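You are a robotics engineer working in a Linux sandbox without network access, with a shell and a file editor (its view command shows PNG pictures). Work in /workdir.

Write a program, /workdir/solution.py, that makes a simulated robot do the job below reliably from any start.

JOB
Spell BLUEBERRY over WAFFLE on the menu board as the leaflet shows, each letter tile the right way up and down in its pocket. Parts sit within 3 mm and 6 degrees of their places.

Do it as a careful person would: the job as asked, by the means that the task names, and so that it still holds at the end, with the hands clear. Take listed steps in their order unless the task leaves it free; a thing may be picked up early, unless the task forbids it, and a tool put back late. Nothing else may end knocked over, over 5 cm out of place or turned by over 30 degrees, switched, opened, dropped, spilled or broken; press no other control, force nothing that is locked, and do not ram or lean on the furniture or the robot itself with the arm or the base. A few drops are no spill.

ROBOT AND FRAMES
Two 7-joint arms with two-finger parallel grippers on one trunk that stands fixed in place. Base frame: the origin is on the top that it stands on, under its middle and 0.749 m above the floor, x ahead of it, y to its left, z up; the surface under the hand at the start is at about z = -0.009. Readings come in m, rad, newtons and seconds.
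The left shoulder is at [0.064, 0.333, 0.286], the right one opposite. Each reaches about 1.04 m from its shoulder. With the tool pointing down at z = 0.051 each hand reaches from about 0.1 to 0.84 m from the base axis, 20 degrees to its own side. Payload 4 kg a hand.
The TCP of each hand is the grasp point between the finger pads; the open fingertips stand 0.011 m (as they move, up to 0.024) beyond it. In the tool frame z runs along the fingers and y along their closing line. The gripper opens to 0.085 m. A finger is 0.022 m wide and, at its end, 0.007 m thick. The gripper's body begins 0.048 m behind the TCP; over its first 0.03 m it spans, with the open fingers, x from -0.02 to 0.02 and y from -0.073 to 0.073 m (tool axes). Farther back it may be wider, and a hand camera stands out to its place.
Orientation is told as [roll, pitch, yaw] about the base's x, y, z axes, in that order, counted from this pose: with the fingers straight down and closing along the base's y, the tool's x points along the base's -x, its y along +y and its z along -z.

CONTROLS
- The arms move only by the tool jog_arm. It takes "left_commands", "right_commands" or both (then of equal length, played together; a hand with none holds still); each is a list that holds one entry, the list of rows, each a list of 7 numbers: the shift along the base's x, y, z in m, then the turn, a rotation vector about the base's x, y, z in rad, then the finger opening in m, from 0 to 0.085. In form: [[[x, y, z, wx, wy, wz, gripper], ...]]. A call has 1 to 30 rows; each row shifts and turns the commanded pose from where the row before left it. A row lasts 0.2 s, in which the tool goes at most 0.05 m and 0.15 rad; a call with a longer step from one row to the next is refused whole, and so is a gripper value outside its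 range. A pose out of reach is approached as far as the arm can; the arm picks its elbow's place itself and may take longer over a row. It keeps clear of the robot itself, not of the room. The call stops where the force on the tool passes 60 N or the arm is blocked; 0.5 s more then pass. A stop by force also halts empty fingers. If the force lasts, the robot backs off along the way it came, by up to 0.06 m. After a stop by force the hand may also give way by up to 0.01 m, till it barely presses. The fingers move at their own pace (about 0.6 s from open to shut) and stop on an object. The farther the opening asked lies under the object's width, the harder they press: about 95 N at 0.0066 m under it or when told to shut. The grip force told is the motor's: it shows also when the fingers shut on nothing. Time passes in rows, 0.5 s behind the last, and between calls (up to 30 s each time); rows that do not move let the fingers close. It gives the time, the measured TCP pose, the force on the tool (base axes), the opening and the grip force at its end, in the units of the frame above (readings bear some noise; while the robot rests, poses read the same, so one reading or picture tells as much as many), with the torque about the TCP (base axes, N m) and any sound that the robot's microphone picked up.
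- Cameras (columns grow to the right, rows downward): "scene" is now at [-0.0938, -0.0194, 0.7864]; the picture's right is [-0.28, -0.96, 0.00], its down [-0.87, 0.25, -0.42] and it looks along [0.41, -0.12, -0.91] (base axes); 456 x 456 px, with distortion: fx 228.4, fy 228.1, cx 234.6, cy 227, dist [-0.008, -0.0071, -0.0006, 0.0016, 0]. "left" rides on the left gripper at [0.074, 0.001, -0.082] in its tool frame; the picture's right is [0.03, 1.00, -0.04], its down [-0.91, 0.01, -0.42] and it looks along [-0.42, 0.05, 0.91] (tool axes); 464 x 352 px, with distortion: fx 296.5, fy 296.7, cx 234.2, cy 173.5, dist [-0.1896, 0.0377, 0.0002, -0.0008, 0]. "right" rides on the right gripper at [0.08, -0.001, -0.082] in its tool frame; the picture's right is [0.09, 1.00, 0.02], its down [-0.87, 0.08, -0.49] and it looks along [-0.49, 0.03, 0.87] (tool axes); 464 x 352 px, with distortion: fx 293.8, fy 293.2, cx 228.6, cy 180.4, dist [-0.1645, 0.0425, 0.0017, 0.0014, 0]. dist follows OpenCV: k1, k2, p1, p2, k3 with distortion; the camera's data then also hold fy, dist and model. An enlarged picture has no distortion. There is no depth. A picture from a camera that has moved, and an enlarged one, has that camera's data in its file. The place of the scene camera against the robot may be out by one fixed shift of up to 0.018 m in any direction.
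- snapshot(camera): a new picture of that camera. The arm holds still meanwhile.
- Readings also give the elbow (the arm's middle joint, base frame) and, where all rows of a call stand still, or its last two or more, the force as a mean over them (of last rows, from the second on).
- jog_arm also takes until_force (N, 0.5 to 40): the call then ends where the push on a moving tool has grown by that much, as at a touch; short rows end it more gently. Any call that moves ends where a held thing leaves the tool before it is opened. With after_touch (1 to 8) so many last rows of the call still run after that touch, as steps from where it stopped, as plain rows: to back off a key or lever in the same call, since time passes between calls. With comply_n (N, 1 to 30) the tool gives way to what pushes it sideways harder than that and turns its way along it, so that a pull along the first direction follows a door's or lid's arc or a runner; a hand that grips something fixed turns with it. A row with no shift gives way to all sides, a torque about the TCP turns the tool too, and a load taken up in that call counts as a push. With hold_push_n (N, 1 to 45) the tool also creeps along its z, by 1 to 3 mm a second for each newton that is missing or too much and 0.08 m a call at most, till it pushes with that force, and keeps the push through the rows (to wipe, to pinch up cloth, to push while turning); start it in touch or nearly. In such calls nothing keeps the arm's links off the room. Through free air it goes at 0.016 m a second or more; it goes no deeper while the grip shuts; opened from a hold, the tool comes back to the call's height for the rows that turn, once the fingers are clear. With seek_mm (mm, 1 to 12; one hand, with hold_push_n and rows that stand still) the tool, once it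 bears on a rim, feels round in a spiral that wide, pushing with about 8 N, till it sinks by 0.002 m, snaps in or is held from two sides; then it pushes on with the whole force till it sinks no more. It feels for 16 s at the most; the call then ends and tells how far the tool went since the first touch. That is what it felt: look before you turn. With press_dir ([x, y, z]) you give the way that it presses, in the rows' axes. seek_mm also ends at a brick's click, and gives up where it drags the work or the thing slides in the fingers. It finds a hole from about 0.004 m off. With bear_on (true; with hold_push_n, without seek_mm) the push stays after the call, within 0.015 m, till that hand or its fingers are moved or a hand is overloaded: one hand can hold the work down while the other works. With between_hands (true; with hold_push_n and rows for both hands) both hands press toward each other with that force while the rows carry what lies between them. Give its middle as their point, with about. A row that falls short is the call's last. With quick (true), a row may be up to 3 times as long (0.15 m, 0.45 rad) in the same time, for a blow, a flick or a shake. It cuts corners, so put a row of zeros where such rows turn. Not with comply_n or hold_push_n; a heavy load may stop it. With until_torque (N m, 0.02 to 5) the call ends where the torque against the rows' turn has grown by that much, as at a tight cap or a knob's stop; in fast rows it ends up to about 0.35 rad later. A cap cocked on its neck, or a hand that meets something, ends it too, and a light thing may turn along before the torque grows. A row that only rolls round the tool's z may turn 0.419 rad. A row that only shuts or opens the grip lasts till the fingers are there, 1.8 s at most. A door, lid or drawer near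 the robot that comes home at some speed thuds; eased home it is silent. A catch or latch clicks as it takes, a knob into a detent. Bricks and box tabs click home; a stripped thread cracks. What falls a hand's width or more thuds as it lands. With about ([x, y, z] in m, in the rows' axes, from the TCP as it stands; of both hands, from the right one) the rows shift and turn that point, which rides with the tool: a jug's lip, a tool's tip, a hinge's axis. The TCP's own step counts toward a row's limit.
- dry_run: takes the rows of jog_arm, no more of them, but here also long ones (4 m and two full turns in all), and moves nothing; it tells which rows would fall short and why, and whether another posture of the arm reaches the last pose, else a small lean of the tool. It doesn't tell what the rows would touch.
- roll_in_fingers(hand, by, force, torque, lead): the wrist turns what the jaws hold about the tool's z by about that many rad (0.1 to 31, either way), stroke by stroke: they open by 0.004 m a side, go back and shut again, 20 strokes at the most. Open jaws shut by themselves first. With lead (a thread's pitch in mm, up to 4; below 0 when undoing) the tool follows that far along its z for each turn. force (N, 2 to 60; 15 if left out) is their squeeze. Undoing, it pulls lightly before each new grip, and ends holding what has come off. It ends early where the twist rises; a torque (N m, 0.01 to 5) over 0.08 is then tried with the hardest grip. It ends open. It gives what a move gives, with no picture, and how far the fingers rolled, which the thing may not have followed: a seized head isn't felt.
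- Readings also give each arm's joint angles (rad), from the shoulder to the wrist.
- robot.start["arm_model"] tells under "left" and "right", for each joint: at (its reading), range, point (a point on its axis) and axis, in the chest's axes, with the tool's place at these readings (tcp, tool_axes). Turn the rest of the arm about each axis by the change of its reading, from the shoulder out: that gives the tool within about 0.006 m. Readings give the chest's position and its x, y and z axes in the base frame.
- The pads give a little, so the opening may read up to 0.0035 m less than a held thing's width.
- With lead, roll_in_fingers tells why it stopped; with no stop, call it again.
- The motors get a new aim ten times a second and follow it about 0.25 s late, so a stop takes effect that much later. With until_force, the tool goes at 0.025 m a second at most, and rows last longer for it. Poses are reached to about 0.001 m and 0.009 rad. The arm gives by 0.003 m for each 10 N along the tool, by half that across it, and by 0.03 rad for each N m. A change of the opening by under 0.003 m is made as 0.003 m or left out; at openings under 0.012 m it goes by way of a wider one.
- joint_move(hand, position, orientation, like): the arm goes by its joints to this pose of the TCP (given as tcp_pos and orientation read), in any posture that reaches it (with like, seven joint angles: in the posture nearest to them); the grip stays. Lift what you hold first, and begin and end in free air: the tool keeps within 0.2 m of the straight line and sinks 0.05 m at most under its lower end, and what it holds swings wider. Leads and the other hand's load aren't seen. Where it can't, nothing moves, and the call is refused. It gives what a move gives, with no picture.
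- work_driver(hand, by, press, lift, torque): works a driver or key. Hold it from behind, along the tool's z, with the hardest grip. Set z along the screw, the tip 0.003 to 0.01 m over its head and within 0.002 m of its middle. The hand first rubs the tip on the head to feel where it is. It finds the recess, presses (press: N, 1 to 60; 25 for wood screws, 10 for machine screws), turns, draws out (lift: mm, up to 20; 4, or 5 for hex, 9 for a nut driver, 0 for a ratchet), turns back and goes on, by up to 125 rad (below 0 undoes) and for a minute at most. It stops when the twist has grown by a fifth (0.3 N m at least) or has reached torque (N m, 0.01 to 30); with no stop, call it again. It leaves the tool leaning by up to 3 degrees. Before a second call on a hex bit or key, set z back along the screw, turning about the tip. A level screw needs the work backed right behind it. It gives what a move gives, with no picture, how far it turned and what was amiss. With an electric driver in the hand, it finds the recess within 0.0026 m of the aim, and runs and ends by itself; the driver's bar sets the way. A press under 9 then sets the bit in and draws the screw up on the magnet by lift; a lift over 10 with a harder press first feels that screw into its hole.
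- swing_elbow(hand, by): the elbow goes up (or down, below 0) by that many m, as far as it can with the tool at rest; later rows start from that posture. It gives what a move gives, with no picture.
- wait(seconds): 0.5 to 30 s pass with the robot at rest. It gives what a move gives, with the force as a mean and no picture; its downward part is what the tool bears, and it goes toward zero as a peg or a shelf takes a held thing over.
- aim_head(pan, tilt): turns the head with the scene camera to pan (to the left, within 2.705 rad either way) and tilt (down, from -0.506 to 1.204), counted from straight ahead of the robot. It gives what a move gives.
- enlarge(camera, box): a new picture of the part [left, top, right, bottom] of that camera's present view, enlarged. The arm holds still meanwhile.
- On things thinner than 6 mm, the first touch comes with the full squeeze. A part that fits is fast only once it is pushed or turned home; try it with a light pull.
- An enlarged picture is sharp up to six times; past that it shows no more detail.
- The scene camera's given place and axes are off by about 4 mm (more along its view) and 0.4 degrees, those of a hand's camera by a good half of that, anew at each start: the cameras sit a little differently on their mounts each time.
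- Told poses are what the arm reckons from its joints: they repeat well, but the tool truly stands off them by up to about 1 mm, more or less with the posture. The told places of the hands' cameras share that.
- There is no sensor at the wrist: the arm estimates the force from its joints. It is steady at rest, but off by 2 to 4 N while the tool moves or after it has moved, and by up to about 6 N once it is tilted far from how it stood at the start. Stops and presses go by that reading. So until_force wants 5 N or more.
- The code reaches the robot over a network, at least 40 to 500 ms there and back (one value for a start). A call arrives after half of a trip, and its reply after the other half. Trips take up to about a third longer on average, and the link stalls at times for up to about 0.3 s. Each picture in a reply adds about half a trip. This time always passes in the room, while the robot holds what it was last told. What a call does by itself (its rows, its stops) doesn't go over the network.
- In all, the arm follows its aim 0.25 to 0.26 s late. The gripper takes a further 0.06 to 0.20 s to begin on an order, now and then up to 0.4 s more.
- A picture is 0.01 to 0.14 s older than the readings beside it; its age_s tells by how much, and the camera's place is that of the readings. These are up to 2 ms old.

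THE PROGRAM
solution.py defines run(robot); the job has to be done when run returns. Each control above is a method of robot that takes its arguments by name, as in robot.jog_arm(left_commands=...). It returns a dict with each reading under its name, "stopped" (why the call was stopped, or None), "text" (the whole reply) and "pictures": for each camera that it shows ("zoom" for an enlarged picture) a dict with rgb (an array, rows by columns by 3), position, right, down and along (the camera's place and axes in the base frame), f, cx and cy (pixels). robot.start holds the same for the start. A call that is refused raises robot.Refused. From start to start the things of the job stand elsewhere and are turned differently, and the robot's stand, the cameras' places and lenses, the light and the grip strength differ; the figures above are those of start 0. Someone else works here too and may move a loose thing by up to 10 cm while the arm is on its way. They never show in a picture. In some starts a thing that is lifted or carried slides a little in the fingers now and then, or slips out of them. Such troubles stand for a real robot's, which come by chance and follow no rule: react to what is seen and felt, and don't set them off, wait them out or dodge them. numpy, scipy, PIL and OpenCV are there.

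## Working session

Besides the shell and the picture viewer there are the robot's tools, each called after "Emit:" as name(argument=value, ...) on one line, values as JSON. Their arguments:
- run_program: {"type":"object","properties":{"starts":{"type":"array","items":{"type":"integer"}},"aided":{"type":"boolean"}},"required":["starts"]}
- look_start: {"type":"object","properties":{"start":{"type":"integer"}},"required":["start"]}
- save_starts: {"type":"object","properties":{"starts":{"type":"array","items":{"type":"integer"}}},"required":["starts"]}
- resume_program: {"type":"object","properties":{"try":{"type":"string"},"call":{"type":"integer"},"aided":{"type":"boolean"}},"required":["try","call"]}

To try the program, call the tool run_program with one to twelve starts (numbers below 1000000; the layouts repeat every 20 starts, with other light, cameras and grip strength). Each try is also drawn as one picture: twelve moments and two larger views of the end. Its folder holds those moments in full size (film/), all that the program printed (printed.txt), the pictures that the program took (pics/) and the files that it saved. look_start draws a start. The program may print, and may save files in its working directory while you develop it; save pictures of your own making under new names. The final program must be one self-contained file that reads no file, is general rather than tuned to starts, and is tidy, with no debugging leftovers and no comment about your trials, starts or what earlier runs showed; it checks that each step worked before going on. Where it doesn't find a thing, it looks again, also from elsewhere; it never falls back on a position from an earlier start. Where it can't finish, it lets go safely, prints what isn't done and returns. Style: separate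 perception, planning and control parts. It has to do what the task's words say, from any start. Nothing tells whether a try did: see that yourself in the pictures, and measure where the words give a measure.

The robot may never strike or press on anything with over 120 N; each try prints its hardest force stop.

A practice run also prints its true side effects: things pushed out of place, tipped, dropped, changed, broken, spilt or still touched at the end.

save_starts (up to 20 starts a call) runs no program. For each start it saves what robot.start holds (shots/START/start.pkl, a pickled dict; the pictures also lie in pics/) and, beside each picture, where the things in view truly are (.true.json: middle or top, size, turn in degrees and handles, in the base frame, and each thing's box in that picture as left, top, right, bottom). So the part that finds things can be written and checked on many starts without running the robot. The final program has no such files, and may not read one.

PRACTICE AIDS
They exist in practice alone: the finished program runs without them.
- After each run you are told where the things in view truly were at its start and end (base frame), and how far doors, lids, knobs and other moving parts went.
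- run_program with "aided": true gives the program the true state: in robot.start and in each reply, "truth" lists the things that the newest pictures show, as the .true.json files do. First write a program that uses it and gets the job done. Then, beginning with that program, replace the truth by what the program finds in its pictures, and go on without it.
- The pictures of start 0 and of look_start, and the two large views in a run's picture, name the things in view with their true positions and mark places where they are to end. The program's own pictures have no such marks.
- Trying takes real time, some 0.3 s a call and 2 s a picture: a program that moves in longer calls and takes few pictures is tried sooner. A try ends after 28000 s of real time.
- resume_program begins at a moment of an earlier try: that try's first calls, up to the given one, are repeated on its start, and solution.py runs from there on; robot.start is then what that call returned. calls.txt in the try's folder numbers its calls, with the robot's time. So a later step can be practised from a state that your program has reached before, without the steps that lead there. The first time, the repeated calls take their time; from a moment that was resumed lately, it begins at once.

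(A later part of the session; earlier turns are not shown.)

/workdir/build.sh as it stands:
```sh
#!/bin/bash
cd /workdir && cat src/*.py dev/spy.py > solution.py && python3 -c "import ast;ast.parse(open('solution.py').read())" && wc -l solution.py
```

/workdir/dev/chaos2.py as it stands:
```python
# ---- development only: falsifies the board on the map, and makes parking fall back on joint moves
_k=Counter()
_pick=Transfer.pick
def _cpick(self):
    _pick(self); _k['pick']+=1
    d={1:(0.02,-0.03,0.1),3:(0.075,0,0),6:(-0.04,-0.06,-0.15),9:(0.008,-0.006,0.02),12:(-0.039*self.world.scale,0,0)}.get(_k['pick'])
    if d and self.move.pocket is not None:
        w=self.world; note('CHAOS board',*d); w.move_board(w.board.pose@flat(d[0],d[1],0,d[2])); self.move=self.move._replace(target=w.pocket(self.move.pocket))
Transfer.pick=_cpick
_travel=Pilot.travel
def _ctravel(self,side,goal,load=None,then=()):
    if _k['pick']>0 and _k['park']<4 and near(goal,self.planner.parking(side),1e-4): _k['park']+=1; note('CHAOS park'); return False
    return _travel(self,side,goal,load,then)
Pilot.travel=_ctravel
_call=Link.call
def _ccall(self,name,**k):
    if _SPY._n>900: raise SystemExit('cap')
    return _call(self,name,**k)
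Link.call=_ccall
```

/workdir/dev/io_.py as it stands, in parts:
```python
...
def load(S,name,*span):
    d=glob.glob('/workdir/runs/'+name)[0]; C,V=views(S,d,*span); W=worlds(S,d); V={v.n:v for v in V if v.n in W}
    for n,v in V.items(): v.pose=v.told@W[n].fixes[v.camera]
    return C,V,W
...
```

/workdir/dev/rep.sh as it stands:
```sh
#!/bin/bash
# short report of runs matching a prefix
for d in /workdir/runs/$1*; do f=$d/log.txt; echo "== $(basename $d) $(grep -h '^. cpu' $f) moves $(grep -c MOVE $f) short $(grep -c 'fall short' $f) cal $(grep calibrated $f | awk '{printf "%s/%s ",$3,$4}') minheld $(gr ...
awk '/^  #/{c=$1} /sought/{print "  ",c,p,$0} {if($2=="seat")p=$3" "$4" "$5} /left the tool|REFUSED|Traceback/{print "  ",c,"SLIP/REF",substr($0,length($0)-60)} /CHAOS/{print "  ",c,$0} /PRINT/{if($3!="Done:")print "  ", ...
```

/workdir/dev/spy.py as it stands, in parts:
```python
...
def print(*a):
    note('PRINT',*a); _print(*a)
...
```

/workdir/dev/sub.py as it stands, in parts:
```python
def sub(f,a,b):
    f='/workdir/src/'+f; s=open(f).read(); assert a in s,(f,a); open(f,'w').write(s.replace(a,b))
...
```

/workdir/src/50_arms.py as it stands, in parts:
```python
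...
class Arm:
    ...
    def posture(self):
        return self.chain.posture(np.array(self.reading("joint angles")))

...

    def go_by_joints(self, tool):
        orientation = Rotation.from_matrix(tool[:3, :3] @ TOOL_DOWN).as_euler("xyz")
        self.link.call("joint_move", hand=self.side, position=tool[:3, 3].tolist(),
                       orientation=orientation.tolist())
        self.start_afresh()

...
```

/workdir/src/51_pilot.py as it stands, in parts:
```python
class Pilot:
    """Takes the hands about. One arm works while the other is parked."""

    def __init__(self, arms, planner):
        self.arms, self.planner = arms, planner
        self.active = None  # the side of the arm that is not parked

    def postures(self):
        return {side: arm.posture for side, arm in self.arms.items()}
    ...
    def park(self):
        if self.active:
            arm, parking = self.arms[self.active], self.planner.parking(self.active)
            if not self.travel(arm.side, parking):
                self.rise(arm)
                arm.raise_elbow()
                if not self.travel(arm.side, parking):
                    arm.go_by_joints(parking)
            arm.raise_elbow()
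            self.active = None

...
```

```bash
cd /workdir && cat > /tmp/flip.py <<'E'
import re,glob,sys
for f in sorted(glob.glob('runs/019*/log.txt')+glob.glob('runs/02[01]*/log.txt')):
    prev={}
    out=[]
    for l in open(f):
        m=re.match(r'  #(\d+) (\w+) .*? ([lr]) n(\d+) (\[.*?\]) (\[.*?\]) q(\[.*?\])',l)
        if not m: continue
        q=eval(m[7]); s=m[3]
        if s in prev and (prev[s][0][1]>=0)!=(q[1]>=0):
            out.append('   #%s %s %s %s -> %s at %s'%(m[1],m[2],s,prev[s][0],q,m[5]))
        prev[s]=(q,m[5])
    if out: print(f,len(out)); print('\n'.join(out[:6]))
E
python3 /tmp/flip.py; python3 - <<'E'
import pickle
d=pickle.load(open('/workdir/shots/0/start.pkl','rb'))
print(d['arm_model']['left']['range'])
E
```

```text
runs/019_start140/log.txt 6
   #25 jog_arm r [-0.9, 0.1, 0.2, 1.5, -0.4, 1.3, 1.2] -> [0.3, -0.5, -0.9, 1.7, 0.0, 1.6, -1.1] at [0.1139,-0.1224,0.4099]
   #35 jog_arm r [-2.7, -0.4, -0.8, 1.8, -0.1, 1.2, -0.5] -> [-2.7, -0.0, -1.4, 1.6, 0.4, 1.3, -1.0] at [0.0382,-0.7158,0.4107]
   #40 jog_arm l [-1.8, 0.3, -0.3, 1.2, 0.1, 1.6, -0.1] -> [-0.4, -0.7, -0.5, 1.9, -0.4, 1.7, 0.8] at [0.1586,0.1825,0.3962]
   #44 jog_arm l [0.1, -0.8, -0.1, 1.9, -0.3, 1.9, 1.3] -> [-1.4, 0.1, -0.7, 1.5, 0.1, 1.5, -0.2] at [0.3175,0.5936,0.3786]
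   #47 jog_arm r [-2.0, 0.4, -0.6, 1.2, 0.2, 1.6, -0.2] -> [-2.6, -0.6, -0.0, 1.9, 0.1, 1.6, -0.5] at [-0.0529,-0.3719,0.4043]
   #50 jog_arm r [-2.6, -0.6, -0.0, 1.9, 0.1, 1.6, -0.5] -> [-1.3, 0.3, -1.0, 1.4, 0.2, 1.2, -0.0] at [0.4836,-0.605,0.4102]
runs/019_start141/log.txt 2
   #25 jog_arm l [0.6, 0.5, -0.3, 1.0, -0.1, 1.3, 0.7] -> [1.1, -0.3, -0.4, 1.8, 0.3, 1.5, -1.5] at [0.1619,0.12,0.4106]
   #28 jog_arm l [1.1, -0.3, -0.4, 1.8, 0.3, 1.5, -1.5] -> [-0.1, 0.3, 0.5, 1.2, -0.4, 1.3, 0.6] at [0.5916,0.5159,0.4114]
runs/019_start142/log.txt 6
   #14 jog_arm l [-1.2, 0.3, 0.6, 1.3, -0.2, 1.6, 0.2] -> [-0.8, -0.2, 0.2, 1.7, -0.3, 1.5, 1.1] at [0.2839,0.5322,0.455]
   #17 jog_arm l [-0.8, -0.2, 0.2, 1.7, -0.3, 1.5, 1.1] -> [-1.2, 0.3, 0.6, 1.3, -0.2, 1.6, 0.2] at [0.0595,0.7802,0.3699]
   #32 jog_arm l [1.5, 0.2, -0.4, 1.4, 0.3, 1.9, -2.6] -> [0.1, -0.7, 0.6, 1.9, 0.2, 1.4, 0.5] at [0.1904,0.4984,0.4092]
   #92 jog_arm l [1.3, -0.3, 2.7, 1.3, 0.1, 1.6, -0.1] -> [1.1, 0.3, 2.6, 1.7, -0.6, 1.7, 1.5] at [0.2836,0.542,0.4476]
   #95 jog_arm l [1.1, 0.3, 2.6, 1.7, -0.6, 1.7, 1.5] -> [1.5, -0.7, 2.7, 1.8, 0.4, 0.7, -0.1] at [0.1967,0.7659,0.0662]
   #111 jog_arm l [1.7, -0.6, 2.9, 2.1, 0.3, 0.6, 2.4] -> [2.3, 0.4, 2.1, 1.7, -0.3, 1.6, -1.0] at [0.2688,0.1243,0.3704]
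runs/019_start144/log.txt 2
   #23 jog_arm r [-1.1, 0.4, 0.8, 1.3, -0.3, 1.6, 0.3] -> [-0.3, -0.3, 0.2, 1.8, -0.2, 1.2, 0.5] at [0.3738,-0.4285,0.4119]
   #31 joint_move r [-1.8, -0.7, -2.2, 0.8, -0.9, 1.5, 0.8] -> [-2.1, 0.5, -0.9, 1.2, 0.4, 1.6, -0.3] at [0.0597,-0.7798,0.3699]
runs/019_start145/log.txt 4
   #23 jog_arm r [-1.1, 0.4, 0.7, 1.3, -0.2, 1.6, 0.2] -> [-1.1, -0.3, 0.6, 1.8, -0.3, 1.6, 1.6] at [0.1246,-0.558,0.4106]
   #26 jog_arm r [-1.1, -0.3, 0.6, 1.8, -0.3, 1.6, 1.6] -> [-1.1, 0.4, 0.7, 1.3, -0.2, 1.6, 0.2] at [0.0601,-0.7796,0.3699]
   #56 jog_arm r [-1.1, 0.4, 0.7, 1.3, -0.2, 1.6, 0.2] -> [-0.1, -0.1, 0.5, 2.2, 0.0, 1.0, -2.1] at [0.264,-0.468,0.2221]
   #59 jog_arm r [-0.1, -0.1, 0.5, 2.2, 0.0, 1.0, -2.1] -> [-0.2, 0.2, 0.4, 2.0, -0.1, 1.0, -0.6] at [0.3487,-0.5009,0.2219]
runs/019_start146/log.txt 6
   #22 jog_arm r [-1.1, 0.4, 0.7, 1.3, -0.2, 1.6, 0.2] -> [-0.2, -0.4, -0.0, 1.9, -0.1, 1.2, 0.2] at [0.3316,-0.3479,0.41]
   #29 jog_arm r [1.0, -0.2, -0.2, 1.8, -0.2, 2.0, 2.7] -> [1.2, 0.2, -0.5, 1.4, 0.4, 1.7, -1.1] at [0.1609,0.0201,0.4105]
   #39 jog_arm l [-0.4, 0.2, -0.3, 1.4, 0.0, 1.1, 0.1] -> [-1.1, -0.4, 0.4, 1.9, -0.3, 1.6, 1.4] at [0.1643,0.4882,0.4095]
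   #42 jog_arm l [-1.1, -0.4, 0.4, 1.9, -0.3, 1.6, 1.4] -> [-0.5, 0.0, -0.1, 2.1, 0.0, 1.0, 2.1] at [0.3087,0.4392,0.2209]
   #272 joint_move r [1.6, 0.6, 0.5, 0.9, -0.5, 1.2, 0.4] -> [0.8, -0.6, 1.9, 1.3, 0.5, 1.7, -0.4] at [0.0599,-0.7803,0.37]
   #317 jog_arm r [1.2, -0.3, 2.7, 1.3, 0.2, 1.6, -0.1] -> [2.6, 0.1, 1.9, 1.7, 0.1, 1.5, -1.7] at [0.2761,-0.1324,0.3705]
runs/019_start148/log.txt 2
   #26 jog_arm r [-0.6, 0.0, 0.1, 1.6, -0.3, 1.2, 0.8] -> [0.1, -0.8, -0.6, 1.9, -0.1, 1.6, -0.7] at [0.127,-0.1625,0.4111]
   #29 jog_arm r [0.1, -0.8, -0.6, 1.9, -0.1, 1.6, -0.7] -> [-1.4, 0.3, -0.7, 1.4, 0.2, 1.6, -0.6] at [0.2985,-0.6299,0.3783]
runs/019_start149/log.txt 2
   #24 jog_arm r [-1.2, 0.3, 0.5, 1.3, -0.2, 1.6, 0.2] -> [-1.0, -0.3, 0.2, 1.8, -0.4, 1.4, 1.2] at [0.2452,-0.528,0.4111]
   #27 jog_arm r [-1.0, -0.3, 0.2, 1.8, -0.4, 1.4, 1.2] -> [-1.2, 0.3, 0.5, 1.3, -0.2, 1.6, 0.2] at [0.0596,-0.7803,0.3699]
runs/020_start151/log.txt 4
   #22 jog_arm l [-1.4, 0.3, 0.3, 1.3, -0.1, 1.6, 0.1] -> [-0.4, -0.1, -0.7, 2.1, -0.0, 1.1, 1.7] at [0.2993,0.2423,0.2499]
   #26 jog_arm l [-0.2, -0.2, -0.8, 2.3, -0.2, 1.0, 2.3] -> [-0.1, 0.2, -0.9, 2.1, 0.2, 1.0, 0.5] at [0.2831,0.1339,0.2212]
   #32 jog_arm l [-0.1, 0.1, -0.6, 2.1, 0.1, 1.0, -0.7] -> [-0.3, -0.1, -0.5, 2.3, -0.1, 1.0, -1.9] at [0.2584,0.2638,0.2223]
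   #35 jog_arm l [-0.3, -0.1, -0.5, 2.3, -0.1, 1.0, -1.9] -> [0.5, 0.6, -0.4, 1.9, 0.4, 1.2, -2.9] at [0.3262,0.1354,0.141]
runs/020_start152/log.txt 4
   #21 jog_arm l [-0.9, 0.5, 1.2, 1.3, -0.4, 1.6, 0.4] -> [0.3, -0.1, 0.1, 2.1, 0.0, 1.1, 1.8] at [0.3057,0.2831,0.2411]
   #25 jog_arm l [0.5, -0.1, 0.0, 2.3, -0.0, 1.0, 2.1] -> [0.4, 0.1, 0.0, 2.1, -0.0, 1.0, 0.7] at [0.3399,0.2086,0.2201]
   #31 jog_arm l [0.4, 0.1, 0.4, 2.1, -0.0, 1.0, -0.6] -> [0.4, -0.1, 0.3, 2.3, 0.0, 1.0, -2.1] at [0.2773,0.3253,0.2198]
   #34 jog_arm l [0.4, -0.1, 0.3, 2.3, 0.0, 1.0, -2.1] -> [0.8, 0.5, 0.2, 1.9, 0.1, 1.1, -2.6] at [0.3648,0.1904,0.1397]
runs/020_start153/log.txt 2
   #24 jog_arm r [-0.5, 0.0, 0.3, 1.6, -0.3, 1.2, 0.9] -> [-0.2, -0.5, -0.2, 1.9, -0.1, 1.6, 0.0] at [0.2216,-0.2816,0.4042]
   #27 jog_arm r [-0.2, -0.5, -0.2, 1.9, -0.1, 1.6, 0.0] -> [0.4, 0.5, -0.8, 1.1, 0.5, 1.2, -0.4] at [0.4472,0.1319,0.41]
runs/020_start154/log.txt 2
   #26 jog_arm l [1.4, 0.4, -0.6, 1.1, 0.7, 1.8, -1.8] -> [-0.7, -0.1, 0.2, 1.6, -0.0, 1.9, 1.5] at [0.19,0.4854,0.4096]
   #30 jog_arm l [-0.9, -0.3, 0.7, 1.8, -0.1, 1.9, 2.3] -> [-0.1, 0.3, 0.0, 1.2, -0.1, 1.5, 0.9] at [0.5452,0.3624,0.4105]
runs/020_start155/log.txt 4
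   #29 jog_arm l [0.8, 0.2, -0.1, 1.4, 0.4, 1.2, -0.9] -> [0.7, -0.6, -0.0, 1.9, 0.1, 1.7, -0.7] at [0.1668,0.2882,0.404]
   #47 jog_arm l [1.3, -0.3, 2.4, 1.9, 0.2, 1.0, -0.9] -> [1.3, -0.0, 2.5, 2.1, 0.0, 1.0, -2.1] at [0.1692,0.5885,0.2225]
   #50 jog_arm l [1.3, -0.0, 2.5, 2.1, 0.0, 1.0, -2.1] -> [2.0, -0.6, 2.6, 1.9, 0.5, 1.2, -2.9] at [0.2587,0.6022,0.1415]
   #315 jog_arm l [2.0, -0.9, 2.0, 2.3, 1.4, 1.2, 0.5] -> [2.2, 0.1, 0.9, 1.9, 0.1, 1.6, 0.3] at [0.1315,0.1462,0.3044]
runs/020_start156/log.txt 2
   #21 jog_arm r [-1.0, 0.4, 0.9, 1.3, -0.3, 1.6, 0.3] -> [-0.3, -0.2, 0.3, 1.8, -0.2, 1.2, 0.8] at [0.3804,-0.5096,0.4106]
   #24 jog_arm r [-0.3, -0.2, 0.3, 1.8, -0.2, 1.2, 0.8] -> [-1.0, 0.4, 0.9, 1.3, -0.3, 1.6, 0.3] at [0.0597,-0.7801,0.37]
runs/020_start158/log.txt 2
   #22 jog_arm r [-1.1, 0.4, 0.8, 1.3, -0.3, 1.6, 0.3] -> [-0.8, -0.1, 0.5, 1.7, -0.4, 1.4, 1.4] at [0.2536,-0.6084,0.4106]
   #25 jog_arm r [-0.8, -0.1, 0.5, 1.7, -0.4, 1.4, 1.4] -> [-1.1, 0.4, 0.8, 1.3, -0.3, 1.6, 0.3] at [0.0599,-0.7801,0.37]
runs/021_start151/log.txt 5
   #22 jog_arm l [-1.4, 0.3, 0.3, 1.3, -0.1, 1.6, 0.1] -> [-0.4, -0.1, -0.7, 2.1, -0.0, 1.1, 1.7] at [0.299,0.2425,0.2496]
   #26 jog_arm l [-0.2, -0.2, -0.8, 2.3, -0.2, 1.0, 2.3] -> [-0.1, 0.2, -0.9, 2.0, 0.2, 1.0, 0.4] at [0.2841,0.1336,0.2217]
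   #32 jog_arm l [-0.1, 0.1, -0.6, 2.1, 0.1, 1.0, -0.7] -> [-0.3, -0.1, -0.5, 2.3, -0.1, 1.0, -1.9] at [0.2582,0.2642,0.2217]
   #35 jog_arm l [-0.3, -0.1, -0.5, 2.3, -0.1, 1.0, -1.9] -> [0.5, 0.6, -0.4, 1.9, 0.4, 1.2, -2.9] at [0.3259,0.135,0.1411]
   #93 joint_move r [1.8, -0.0, 0.3, 1.8, 0.5, 1.3, -1.5] -> [0.8, -0.6, 1.9, 1.3, 0.5, 1.7, -0.4] at [0.06,-0.7799,0.3701]
[[-3.05433, 3.05433], [-2.19911, 2.19911], [-3.05433, 3.05433], [0.03491, 2.53073], [-3.05433, 3.05433], [-2.04204, 2.04204], [-3.05433, 3.05433]]
```

```bash
cd /workdir && cat dev/sub.py && python3 - <<'E'
import sys; sys.path.insert(0,'dev')
from sub import sub
sub('src/50_arms.py','''    def go_by_joints(self, tool):''','''    def go_by_joints(self, tool, like):''')
sub('src/50_arms.py','''orientation=orientation.tolist())''','''orientation=orientation.tolist(), like=like)''')
sub('src/51_pilot.py','''                    arm.go_by_joints(parking)
''','''                    arm.go_by_joints(parking, PARKED_ANGLES)
            if arm.posture.angles[1] < 0:  # a shoulder that has turned over has little range left
                with suppress(Setback):
                    arm.go_by_joints(parking, PARKED_ANGLES)
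''')
sub('src/51_pilot.py','''class Pilot:''','''PARKED_ANGLES = [-1.57, 0.3, 0, 1.3, 0, 1.6, 0]  # of either arm: out to its side, elbow up


class Pilot:''')
E
tail -5 src/50_arms.py; head -12 src/51_pilot.py; cat src/*.py dev/spy.py dev/chaos2.py > solution.py
```

```text
def sub(f,a,b):
    f='/workdir/src/'+f; s=open(f).read(); assert a in s,(f,a); open(f,'w').write(s.replace(a,b))
def cut(f,a,b,new):
    f='/workdir/src/'+f; s=open(f).read(); i=s.index(a); j=s.index(b,i) if b else len(s); open(f,'w').write(s[:i]+new+s[j:])
        box = np.r_[middle - half, middle + half].astype(int).tolist()
        reply = self.link.call("enlarge", camera="scene", box=box)
        return self.view("scene", reply["pictures"]["zoom"])


class Pilot:
    """Takes the hands about. One arm works while the other is parked."""

    def __init__(self, arms, planner):
        self.arms, self.planner = arms, planner
        self.active = None  # the side of the arm that is not parked

    def postures(self):
        return {side: arm.posture for side, arm in self.arms.items()}

    def travel(self, side, goal, load=None, then=()):
        """Take a hand to a pose by a clear route; false if there is none."""Traceback (most recent call last):
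  File "<stdin>", line 3, in <module>
  File "/workdir/dev/sub.py", line 2, in sub
    f='/workdir/src/'+f; s=open(f).read(); assert a in s,(f,a); open(f,'w').write(s.replace(a,b))
                           ~~~~^^^
FileNotFoundError: [Errno 2] No such file or directory: '/workdir/src/src/50_arms.py'
```

```bash
cd /workdir && python3 - <<'E'
import sys; sys.path.insert(0,'dev')
from sub import sub
sub('50_arms.py','''    def go_by_joints(self, tool):''','''    def go_by_joints(self, tool, like):''')
sub('50_arms.py','''orientation=orientation.tolist())''','''orientation=orientation.tolist(), like=like)''')
sub('51_pilot.py','''                    arm.go_by_joints(parking)
''','''                    arm.go_by_joints(parking, PARKED_ANGLES)
            if arm.posture.angles[1] < 0:  # a shoulder that has turned over has little range left
                with suppress(Setback):
                    arm.go_by_joints(parking, PARKED_ANGLES)
''')
sub('51_pilot.py','''class Pilot:''','''PARKED_ANGLES = [-1.57, 0.3, 0, 1.3, 0, 1.6, 0]  # of either arm: out to its side, elbow up


class Pilot:''')
E
head -12 src/51_pilot.py; cat src/*.py dev/spy.py dev/chaos2.py > solution.py
```

```text
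PARKED_ANGLES = [-1.57, 0.3, 0, 1.3, 0, 1.6, 0]  # of either arm: out to its side, elbow up


class Pilot:
    """Takes the hands about. One arm works while the other is parked."""

    def __init__(self, arms, planner):
        self.arms, self.planner = arms, planner
        self.active = None  # the side of the arm that is not parked

    def postures(self):
        return {side: arm.posture for side, arm in self.arms.items()}
```

Emit:
run_program(starts=[151], aided=true)

```text
start 151: the program ran to its end; ended at 1218 s after 568 calls; force stops 0; side effects: none; picture: runs/022_start151/film.png
truly, at the start (base frame, m): menu board middle [0.351, -0.078, 0.007], turned -91.0 degrees; letter b tile middle [0.284, 0.258, 0.005], turned -135.0 degrees; letter l tile middle [0.207, -0.263, 0.005], turned 96.0 degrees; letter u tile middle [0.364, -0.332, 0.005], turned -120.0 degrees; letter e tile middle [0.29, -0.374, 0.005], turned 123.0 degrees; letter b tile middle [0.46, -0.408, 0.005], turned 146.0 degrees; letter e tile middle [0.322, 0.158, 0.005], turned 123.0 degrees; letter r tile middle [0.257, -0.459, 0.005], turned 180.0 degrees; letter r tile middle [0.126, 0.208, 0.005], turned -62.0 degrees; letter y tile middle [0.269, 0.197, 0.005], turned -19.0 degrees; letter w tile middle [0.506, -0.524, 0.005], turned -139.0 degrees; letter a tile middle [0.416, -0.367, 0.005], turned 167.0 degrees; letter f tile middle [0.198, 0.216, 0.005], turned 6.0 degrees; letter f tile middle [0.276, 0.388, 0.005], turned -94.0 degrees; letter l tile middle [0.108, 0.104, 0.005], turned -139.0 degrees; letter e tile middle [0.501, 0.167, 0.005], turned -53.0 degrees
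truly, at the end (base frame, m): menu board middle [0.351, -0.078, 0.007], turned -91.0 degrees; letter b tile middle [0.371, 0.076, 0.02], turned -91.0 degrees; letter l tile middle [0.371, 0.037, 0.02], turned -91.0 degrees; letter u tile middle [0.37, -0.001, 0.02], turned -91.0 degrees; letter e tile middle [0.298, -0.172, 0.02], turned -91.0 degrees; letter b tile middle [0.369, -0.078, 0.02], turned -91.0 degrees; letter e tile middle [0.368, -0.116, 0.02], turned -91.0 degrees; letter r tile middle [0.367, -0.193, 0.02], turned -91.0 degrees; letter r tile middle [0.367, -0.155, 0.02], turned -91.0 degrees; letter y tile middle [0.366, -0.231, 0.02], turned -91.0 degrees; letter w tile middle [0.302, 0.019, 0.02], turned -91.0 degrees; letter a tile middle [0.301, -0.019, 0.02], turned -92.0 degrees; letter f tile middle [0.3, -0.057, 0.02], turned -91.0 degrees; letter f tile middle [0.299, -0.096, 0.02], turned -91.0 degrees; letter l tile middle [0.299, -0.134, 0.02], turned -91.0 degrees; letter e tile middle [0.369, -0.04, 0.02], turned -91.0 degrees
Setback: the board does not show where it was.
Setback: the board does not show where it was.
Setback: the board does not show where it was.
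Setback: the board does not show where it was.
Setback: the right hand lost its tile.
Setback: the board does not show where it was.
Setback: the left hand lost its tile.
Done: the board reads BLUEBERRY over WAFFLE.
```

```bash
cd /workdir && dev/rep.sh 022; grep -n -B1 -A1 joint_move runs/022_start151/log.txt | cut -c1-330
```

```text
== 022_start151 . cpu 201 moves 23 short 0 cal 155/0.376 155/0.369  minheld 0.919 pressed 0.5 -0.3 -1.0 2.4 3.0 2.7 -0.6 -0.4 
   #84 . CHAOS board 0.02 -0.03 0.1
   #95 . PRINT Setback: the board does not show where it was.
   #101 . CHAOS park
   #102 . CHAOS park
   #112 . CHAOS park
   #113 . CHAOS park
   #139 . CHAOS board 0.075 0 0
   #150 . PRINT Setback: the board does not show where it was.
   #153 . tiles B gone B
   #208 . CHAOS board -0.04 -0.06 -0.15
   #214 . tiles E gone B
   #219 . PRINT Setback: the board does not show where it was.
   #222 . tiles YEBLU gone LU
   #277 . CHAOS board 0.008 -0.006 0.02
   #288 . PRINT Setback: the board does not show where it was.
   #333 SLIP/REF g left the tool; the commanded pose is now the measured one']
   #335 . PRINT Setback: the right hand lost its tile.
   #359 . CHAOS board -0.0383 0 0
   #370 . PRINT Setback: the board does not show where it was.
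   #373 . tiles BBUEEL gone BLUEBER
   #388 . tiles UPBEER gone R
   #411 SLIP/REF g left the tool; the commanded pose is now the measured one']
   #413 . PRINT Setback: the left hand lost its tile.
   #446 [0.5 -0.1 2.6 . sought [-0.168 0.471 0.0]
   #451 [0.3 -0.9 2.9 . sought [0.317 0.592 0.0]
   #486 [0.5 -0.4 2.6 . sought [0.214 -0.452 0.0]
387-. CHAOS park
388:  #103 joint_move t261.2 {'hand': 'right', 'position': [0.06010000000000003, -0.7798, 0.36999999999999994], 'orientation': [0.0, 0.0, 1.5707963267948966], 'like': [-1.57, 0.3, 0, 1.3, 0, 1.6, 0]} r n0 [0.0596,-0.7794,0.3697] [-0.003,0.002,1.573] q[-1.5,0.3,0.1,1.3,-0.0,1.6,0.0] F[3.2,0.9,1.5] w0.0853/0.0 
389-  #104 snapshot t {'camera': 'scene'}  
--
412-. CHAOS park
413:  #114 joint_move t295.1 {'hand': 'left', 'position': [0.06010000000000003, 0.7802, 0.36999999999999994], 'orientation': [0.0, 0.0, -1.5707963267948966], 'like': [-1.57, 0.3, 0, 1.3, 0, 1.6, 0]} l n0 [0.0593,0.78,0.3701] [-0.002,0.002,-1.569] q[-1.5,0.3,0.1,1.3,-0.0,1.6,0.0] F[-0.2,-0.1,-0.8] w0.0853/0.0 
414-  #115 dry_run t   
```

```bash
cd /workdir && ./build.sh
```

```text
2263 solution.py
```

Emit:
run_program(starts=[142,146,155], aided=true)

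```text
start 142: the program ran to its end; ended at 1055 s after 580 calls; force stops 0; side effects: none; picture: runs/023_start142/film.png
truly, at the start (base frame, m): menu board middle [0.204, 0.531, 0.001], turned -84.0 degrees; letter b tile middle [0.197, 0.766, -0.001], turned 58.0 degrees; letter l tile middle [0.289, 0.267, -0.001], turned 110.0 degrees; letter u tile middle [0.24, 0.843, -0.001], turned -129.0 degrees; letter e tile middle [0.075, 0.809, -0.001], turned 103.0 degrees; letter b tile middle [0.214, 0.192, -0.001], turned 108.0 degrees; letter e tile middle [-0.016, 0.66, -0.001], turned -166.0 degrees; letter r tile middle [0.356, 0.031, -0.001], turned -6.0 degrees; letter r tile middle [-0.019, 0.84, -0.001], turned -93.0 degrees; letter y tile middle [0.034, 0.17, -0.001], turned 149.0 degrees; letter w tile middle [0.372, 0.195, -0.001], turned 16.0 degrees; letter a tile middle [-0.007, 0.57, -0.001], turned 121.0 degrees; letter f tile middle [0.115, 0.245, -0.001], turned 166.0 degrees; letter f tile middle [0.275, 0.765, -0.001], turned -124.0 degrees; letter l tile middle [0.198, 0.087, -0.001], turned -121.0 degrees; letter e tile middle [0.378, 0.766, -0.001], turned -47.0 degrees
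truly, at the end (base frame, m): menu board middle [0.204, 0.531, 0.001], turned -84.0 degrees; letter b tile middle [0.206, 0.683, 0.014], turned -84.0 degrees; letter l tile middle [0.16, 0.47, 0.014], turned -84.0 degrees; letter u tile middle [0.214, 0.608, 0.014], turned -84.0 degrees; letter e tile middle [0.164, 0.432, 0.014], turned -84.0 degrees; letter b tile middle [0.222, 0.533, 0.014], turned -84.0 degrees; letter e tile middle [0.225, 0.495, 0.014], turned -84.0 degrees; letter r tile middle [0.23, 0.458, 0.014], turned -84.0 degrees; letter r tile middle [0.233, 0.42, 0.014], turned -84.0 degrees; letter y tile middle [0.237, 0.383, 0.014], turned -84.0 degrees; letter w tile middle [0.145, 0.62, 0.014], turned -84.0 degrees; letter a tile middle [0.148, 0.582, 0.014], turned -84.0 degrees; letter f tile middle [0.156, 0.508, 0.014], turned -84.0 degrees; letter f tile middle [0.153, 0.545, 0.014], turned -84.0 degrees; letter l tile middle [0.21, 0.646, 0.014], turned -84.0 degrees; letter e tile middle [0.218, 0.57, 0.014], turned -84.0 degrees
Setback: the left hand lost its tile.
Setback: the fingers have no room beside the A.
Done: the board reads BLUEBERRY over WAFFLE.

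start 146: the program ran to its end; ended at 883 s after 406 calls; force stops 0; side effects: none; picture: runs/023_start146/film.png
truly, at the start (base frame, m): menu board middle [0.311, 0.136, 0.008], turned -103.0 degrees; letter b tile middle [0.454, 0.42, 0.006], turned 33.0 degrees; letter l tile middle [0.346, 0.641, 0.006], turned -125.0 degrees; letter u tile middle [0.44, -0.197, 0.006], turned -124.0 degrees; letter e tile middle [0.308, 0.393, 0.006], turned -130.0 degrees; letter b tile middle [0.495, -0.093, 0.006], turned -120.0 degrees; letter r tile middle [0.085, -0.021, 0.006], turned 95.0 degrees; letter r tile middle [0.285, -0.194, 0.006], turned 69.0 degrees; letter y tile middle [0.187, 0.336, 0.006], turned 161.0 degrees; letter w tile middle [0.209, 0.468, 0.006], turned -102.0 degrees; letter a tile middle [0.118, -0.169, 0.006], turned 95.0 degrees; letter f tile middle [0.401, -0.316, 0.006], turned -71.0 degrees; letter f tile middle [0.379, 0.375, 0.006], turned -174.0 degrees; letter l tile middle [0.318, 0.504, 0.006], turned 80.0 degrees; letter e tile middle [0.382, -0.224, 0.006], turned -103.0 degrees; leaflet middle [0.589, 0.143, 0.122], turned -99.0 degrees
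truly, at the end (base frame, m): menu board middle [0.311, 0.136, 0.008], turned -103.0 degrees; letter b tile middle [0.367, 0.291, 0.021], turned -103.0 degrees; letter l tile middle [0.358, 0.251, 0.021], turned -103.0 degrees; letter u tile middle [0.349, 0.211, 0.021], turned -103.0 degrees; letter e tile middle [0.32, 0.091, 0.021], turned -103.0 degrees; letter b tile middle [0.33, 0.132, 0.021], turned -103.0 degrees; letter e tile middle [0.235, 0.049, 0.021], turned -103.0 degrees; letter r tile middle [0.302, 0.012, 0.021], turned -103.0 degrees; letter r tile middle [0.311, 0.052, 0.021], turned -103.0 degrees; letter y tile middle [0.293, -0.027, 0.021], turned -103.0 degrees; letter w tile middle [0.282, 0.248, 0.021], turned -103.0 degrees; letter a tile middle [0.272, 0.208, 0.021], turned -103.0 degrees; letter f tile middle [0.263, 0.168, 0.021], turned -103.0 degrees; letter f tile middle [0.254, 0.128, 0.021], turned -103.0 degrees; letter l tile middle [0.245, 0.089, 0.021], turned -103.0 degrees; letter e tile middle [0.339, 0.171, 0.021], turned -103.0 degrees
Done: the board reads BLUEBERRY over WAFFLE.

start 155: the program ran to its end; ended at 1143 s after 487 calls; force stops 0; side effects: none; picture: runs/023_start155/film.png
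truly, at the start (base frame, m): menu board middle [0.293, 0.231, 0.006], turned -87.0 degrees; letter b tile middle [0.243, 0.521, 0.004], turned -9.0 degrees; letter l tile middle [0.16, -0.154, 0.004], turned 156.0 degrees; letter e tile middle [0.011, 0.439, 0.004], turned -166.0 degrees; letter b tile middle [0.38, -0.193, 0.004], turned 76.0 degrees; letter e tile middle [0.23, 0.599, 0.004], turned 127.0 degrees; letter r tile middle [0.393, -0.107, 0.004], turned 19.0 degrees; letter y tile middle [0.303, -0.162, 0.004], turned 171.0 degrees; letter w tile middle [0.339, 0.567, 0.004], turned -173.0 degrees; letter a tile middle [0.337, 0.487, 0.004], turned 122.0 degrees; letter f tile middle [0.195, -0.027, 0.004], turned 60.0 degrees; letter l tile middle [0.519, -0.002, 0.004], turned 25.0 degrees; letter e tile middle [0.432, -0.037, 0.004], turned -160.0 degrees; letter p tile middle [0.301, -0.045, 0.004], turned -105.0 degrees; letter k tile middle [0.249, -0.107, 0.004], turned -19.0 degrees; leaflet middle [0.543, 0.272, 0.129], turned -89.0 degrees
truly, at the end (base frame, m): menu board middle [0.293, 0.231, 0.006], turned -87.0 degrees; letter b tile middle [0.312, 0.231, 0.021], turned -87.0 degrees; letter l tile middle [0.306, 0.357, 0.021], turned -87.0 degrees; letter u tile middle [0.308, 0.316, 0.021], turned -87.0 degrees; letter e tile middle [0.242, 0.123, 0.021], turned -87.0 degrees; letter b tile middle [0.304, 0.4, 0.021], turned -87.0 degrees; letter e tile middle [0.314, 0.19, 0.021], turned -87.0 degrees; letter r tile middle [0.317, 0.147, 0.021], turned -87.0 degrees; letter r tile middle [0.319, 0.106, 0.021], turned -87.0 degrees; letter y tile middle [0.32, 0.064, 0.021], turned -87.0 degrees; letter w tile middle [0.232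, 0.333, 0.021], turned -87.0 degrees; letter a tile middle [0.233, 0.291, 0.021], turned -87.0 degrees; letter f tile middle [0.236, 0.249, 0.021], turned -88.0 degrees; letter f tile middle [0.238, 0.207, 0.021], turned -87.0 degrees; letter l tile middle [0.24, 0.165, 0.021], turned -87.0 degrees; letter e tile middle [0.309, 0.274, 0.021], turned -87.0 degrees
Done: the board reads BLUEBERRY over WAFFLE.
```

```bash
cd /workdir && dev/rep.sh 023; for d in runs/023*; do grep -B1 joint_move $d/log.txt | sed "s/{'hand.*}//" | cut -c1-230; done; cat src/10_head.py | cut -c1-140
```

```text
== 023_start142 . cpu 168 moves 24 short 0 cal 133/0.264 154/0.324  minheld 0 pressed -0.4 2.9 
   #297 [-0.2 0.1 3.2 . sought [-0.0894 -0.492 0.0]
   #333 SLIP/REF g left the tool; the commanded pose is now the measured one']
   #335 . PRINT Setback: the left hand lost its tile.
   #435 . PRINT Setback: the fingers have no room beside the A.
== 023_start146 . cpu 142 moves 17 short 0 cal 158/0.363 163/0.378  minheld 0.904 pressed 
== 023_start155 . cpu 175 moves 20 short 0 cal 159/0.379 164/0.41  minheld 0.873 pressed 
. off [0.5 -0.3 -0.0 -1.0 -1.0 1.8]
  #60 joint_move t120.7  l n0 [0.0599,0.7798,0.3702] [0.002,0.004,-1.572] q[-1.5,0.3,0.1,1.3,-0.0,1.6,0.0] F[0.5,1.5,1.1] w0.085/0.1 
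. off [-0.4 0.5 -0.3 0.0 -0.0 0.0]
  #270 joint_move t593.0  r n0 [0.0595,-0.7805,0.3698] [0.002,0.0,1.573] q[-1.5,0.3,0.0,1.3,-0.0,1.6,0.0] F[0.9,0.2,0.1] w0.0853/0.1 
. off [0.3 -0.8 0.6 3.0 -4.0 3.8]
  #63 joint_move t158.2  l n0 [0.0602,0.7802,0.3693] [-0.005,0.003,-1.574] q[-1.5,0.3,0.0,1.3,-0.0,1.6,0.0] F[-0.5,-0.1,0.2] w0.0851/0.0 
"""Spell BLUEBERRY over WAFFLE with letter tiles on the menu board.

Parts, in this order:
  shapes      what the tiles, the board and the leaflet look like
  geometry    poses and solids
  perception  pictures -> poses of things, and a map that keeps them
  planning    map -> grasps, routes and viewpoints that are clear and in reach
  control     moving the arms, and the job itself, step by checked step

Poses are 4 x 4 matrices in the base frame; lengths are in m unless marked MM.
"""
import copy
import itertools
from collections import Counter, namedtuple
from contextlib import suppress
from functools import lru_cache

import cv2
import numpy as np
from scipy.ndimage import gaussian_filter1d
from scipy.optimize import least_squares
from scipy.spatial import ConvexHull
from scipy.spatial.transform import Rotation

# =============================================================================
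# Shapes
# =============================================================================
# Nominal sizes. The whole set is some percent larger or smaller; that scale is
# measured. In a thing's own frame x runs along the writing, y up the letters
# and z out of the face.

MM = 0.001
WORDS = ("BLUEBERRY", "WAFFLE")
SPELLING = "".join(WORDS)  # also the leaflet's order of work

TILE = np.array([32, 40, 18]) * MM  # origin: middle of the lettered face
TILE_MIDDLE = np.array([0, 0, -TILE[2] / 2])

BOARD = np.array([380, 210, 22]) * MM  # origin: middle of the slate's surface
SLATE_HEIGHT = 16 * MM
FRAME_WIDTH = 8 * MM
RIM_HEIGHT = 6 * MM
RIM_OUTER = np.array([19.5, 23.5]) * MM  # half sizes
RIM_INNER = np.array([16.4, 20.4]) * MM
RIM_CHAMFER = np.array([1.25, 1.45]) * MM  # wide, deep
POCKETS = np.array([
    [(i - (len(word) - 1) / 2) * 2 * RIM_OUTER[0], row, 0]
    for word, row in zip(WORDS, (18 * MM, -52 * MM)) for i in range(len(word))])

# The leaflet stands like a tent. Its corners in widths, from the middle of its front foot.
LEAFLET = np.array([(x, y, z) for x in (-0.5, 0.5) for y, z in ((0, 0), (0.36, 0.635), (0.46, 0))])

# Letter outlines in mm, ink to the left of the line; "|" begins a hole.
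# K, P and T are known only so that they are not taken for other letters.
GLYPHS = {
    "A": "-13.1,-14.5 -7.9,-14.5 -4.8,-6.4 4.8,-6.5 8,-14.6 13.2,-14.6 1.8,14.4 -1.8,14.5"
         "| 2.8,-1.5 -2.8,-1.4 -0.1,5.6",
    "B": "-10.1,-14.4 0,-14.4 4.5,-13.8 7.8,-11.9 9.6,-9.2 10.1,-6.2 9.6,-3.5 8.2,-1.1 5.1,1.1"
         " 6.6,2.6 7.5,4.5 7.8,6.8 7.2,9.6 5.5,12 2.6,13.8 -1.5,14.4 -10.1,14.4"
         "| -0.7,-2.4 1.6,-2.6 3.2,-3.3 4.2,-4.5 4.5,-6.3 3.7,-8 2.1,-9 -0.1,-9.4 -4.7,-9.4"
         " -4.7,-2.3"
         "| -2.1,9.3 0.1,9.1 1.2,8.4 2.1,7.3 2,5.1 1.2,3.8 -0.6,2.9 -4.7,2.6 -4.6,9.3",
    "E": "-8.7,-14.5 8.7,-14.5 8.7,-9.4 -3.2,-9.4 -3.2,-2.4 8,-2.4 7.9,2.7 -3.2,2.7 -3.2,9.3"
         " 8.3,9.3 8.3,14.5 -8.8,14.5",
    "F": "-8.1,14.4 -8.1,-14.4 -2.6,-14.4 -2.5,-1.7 8.1,-1.7 8.1,3.3 -2.5,3.3 -2.5,9.4 8.2,9.4"
         " 8.2,14.5",
    "K": "-13.1,-14.4 -7.6,-14.4 -7.5,-2 5.3,-14.4 12.9,-14.3 -2.8,0.8 9.8,14.4 2.8,14.4"
         " -7.5,3.2 -7.6,14.4 -13,14.4",
    "L": "-8.9,-14.4 9,-14.4 9,-9.4 -3.4,-9.4 -3.4,14.5 -8.9,14.5",
    "P": "-0.1,14.5 -9.4,14.5 -9.3,-14.5 -3.9,-14.6 -3.9,-2.8 -0.1,-2.6 3.5,-2.1 6.9,-0.4"
         " 8.9,2.6 9.5,5.8 9,9 7.2,11.9 4.1,13.8"
         "| -0.6,9.4 2.3,9 3.6,7.4 3.8,5.9 3.4,3.9 1.4,2.5 -3.9,2.4 -3.8,9.3",
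    "R": "-11.6,-14.4 -6.1,-14.4 -6.1,-2.8 -4.9,-2.6 -3.1,-3.1 -0.6,-5.5 5.2,-14.5 11.7,-14.5"
         " 4.3,-3.3 2.3,-0.9 4.6,1.4 5.5,3.6 5.9,5.8 5.3,9.3 3.4,12 0,13.9 -4.4,14.5 -11.5,14.4"
         "| -2.2,9.2 -0.3,8.2 0.3,6.3 0.1,4.8 -0.6,3.6 -2.2,2.7 -6.1,2.4 -6,9.6",
    "T": "-12.3,9.5 -2.7,9.4 -2.8,-14.5 2.8,-14.5 2.8,9.4 12.3,9.4 12.2,14.4 -12.1,14.4",
    "U": "7,14.6 7,-2.8 6.8,-5.3 5.9,-7.2 4.4,-8.4 2.3,-9.2 0,-9.5 -2.4,-9.3 -4.3,-8.4 -5.9,-7.2"
         " -6.8,-5.4 -7.1,-2.8 -7,14.6 -12.5,14.6 -12.5,-3 -11.6,-8 -9,-11.7 -4.7,-14 -0.1,-14.6"
         " 5,-13.8 9.1,-11.6 11.7,-7.7 12.5,-3 12.5,14.6",
    "W": "-6.2,-14.4 -5,-14.3 0,6.4 5,-14.3 6.2,-14.3 13.2,14.7 9.7,14.7 5.7,-2.4 1.5,14.7"
         " -1.5,14.7 -5.6,-2.6 -9.7,14.7 -13.2,14.7",
    "Y": "6.8,14.4 0,5.5 -6.7,14.5 -13.2,14.5 -2.6,0.5 -2.6,-14.4 2.6,-14.4 2.6,0.5 13.1,14.4",
}

# Straight edges of the board's heading in mm, paint to the left of the line.
HEADING = (
    "-100.7,80.4 -100.7,69.5 | -93.7,85 -104.5,85 | -96.6,69.2 -96.6,80.4 | -71.9,83.9 -71.9,69.5"
    "| -70.9,68.2 -65,68.2 | -67.9,72.7 -67.9,80.2 | -63.7,84.9 -70.6,84.9 | -50.5,83.9 -55.8,69.4"
    "| -40.7,71.7 -45,83.4 | -40.6,84 -35.9,76.3 | -35.4,74.7 -35.4,69.3 | -31.3,69.5 -31.3,74.5"
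    "| -30.8,76.1 -26.9,82.7 | 19.8,83.7 19.8,70 | 27.4,84.9 20.8,84.9 | 35.7,83.9 35.7,69.6"
    "| 47.2,84.9 36.9,84.9 | 38.6,68.2 48.4,68.2 | 68.4,83.3 68.4,69.8 | 72.4,69.9 72.4,83.2"
    "| 79.9,83.9 74.6,69.5 | 89.8,70.7 85.2,83.5 | 92,83.7 92,69.5 | 95.9,72.5 95.9,83.3"
    "| 93,68.2 103.3,68.2 | 103.3,71.4 96.9,71.4")


def outlines(text):
    """The lines of a GLYPHS entry or of HEADING as arrays of (x, y) in m."""
    return [np.array([point.split(",") for point in line.split()], float) * MM
            for line in text.split("|")]
```

```bash
cd /workdir && cat dev/seg.sh; grep -n 'MOVE\|held match\|PRINT' runs/023_start142/log.txt | cut -c1-150 | sed -n 20,70p; dev/seg.sh 023_start142 426 437 | cut -c1-220
```

```text
#!/bin/bash
awk -v a=$2 -v b=$3 '/^  #/{c=substr($1,2)+0} c>=a&&c<=b&&/^\. (tiles|new|MOVE|PRINT|seat|held|blank|ink|CHAOS|pressed)/{if($2=="tiles"&&$NF=="gone"){printf "[%s %s] ",c,$3}else print c,$0}' /workdir/runs/$1/log.txt | cut -c1-${4:-330}
724:. held match 0.908 [-0.4 0.4 -2.1 -0.0 -0.0 3.0]
741:. MOVE None Y right 2 0 0 4.23 [0.0342 0.17 0.00779] [0.072 0.105 0.00779]
764:. held match 0.917 [-1.2 -0.1 -1.5 -0.1 -0.1 0.5]
778:. MOVE 8 Y right 0 12 0.316 0.929 [0.0737 0.105 0.00779] [0.237 0.383 0.0233]
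796:. held match 0.939 [0.1 -0.9 -1.4 0.0 0.0 -1.8]
812:. held match 0.939 [-0.3 0.5 0.0 0.0 0.0 -0.2]
829:. MOVE 9 W left 0 0 0 0.767 [0.372 0.195 0.00779] [0.144 0.62 0.0233]
856:. held match 0.92 [-0.2 1.1 0.5 -0.1 -0.0 1.7]
873:. MOVE None A left 2 -12 0.857 5.89 [-0.0068 0.569 0.00779] [0.042 0.72 0.00779]
894:. PRINT Setback: the left hand lost its tile.
978:. MOVE None A left 2 -112 1 11.6 [-0.00708 0.604 0.00592] [-0.0419 0.741 0.00586]
1051:. held match 0
1103:. MOVE None A left 0 45 1 6.42 [-0.0362 0.74 0.0122] [-0.093 0.825 0.00779]
1113:. PRINT Setback: the fingers have no room beside the A.
1114:. MOVE None A left 2 -45 1 6.59 [-0.0415 0.741 0.00596] [-0.048 0.735 0.00779]
1158:. held match 0
1172:. MOVE 10 A left 2 12 0.316 2.58 [-0.0503 0.735 0.00779] [0.148 0.583 0.0233]
1190:. held match 0.888 [-0.2 0.2 0.3 0.0 -0.0 4.0]
1207:. MOVE None F left 0 0 0 4.7 [0.276 0.765 0.00779] [0.042 0.72 0.00779]
1225:. held match 0.956 [-0.5 0.1 0.7 -0.1 -0.3 4.3]
1240:. MOVE 11 F left 2 12 0.316 2.76 [0.0414 0.721 0.00779] [0.152 0.544 0.0233]
1258:. held match 0.9 [-0.4 0.3 -0.1 0.1 0.0 6.2]
1276:. MOVE 12 F left 2 45 1.18 10.2 [0.115 0.245 0.00779] [0.156 0.507 0.0233]
1294:. held match 0.884 [-0.2 -0.2 0.8 0.0 -0.0 1.9]
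1311:. MOVE 13 L left 2 24 0.632 6.97 [0.288 0.268 0.00779] [0.16 0.47 0.0233]
1331:. held match 0.877 [-0.4 -0.0 0.2 -0.0 -0.0 1.3]
1349:. MOVE None E left 2 0 0 8.36 [0.075 0.809 0.00779] [0.042 0.72 0.00779]
1367:. held match 0.959 [0.3 -0.2 0.3 -0.1 0.5 -3.6]
1381:. MOVE 14 E left 2 35 0.921 6.44 [0.0421 0.72 0.00779] [0.164 0.432 0.0233]
1399:. held match 0.927 [-0.2 -0.1 0.1 -0.0 -0.0 -6.5]
1433:. PRINT Done: the board reads BLUEBERRY over WAFFLE.
[428 BE] 431 . new tile A [-0.0362 0.74 0.0122] -135 90.6
[431 A] 431 . MOVE None A left 0 45 1 6.42 [-0.0362 0.74 0.0122] [-0.093 0.825 0.00779]
[434 A] [435 A] 435 . PRINT Setback: the fingers have no room beside the A.
435 . MOVE None A left 2 -45 1 6.59 [-0.0415 0.741 0.00596] [-0.048 0.735 0.00779]
```

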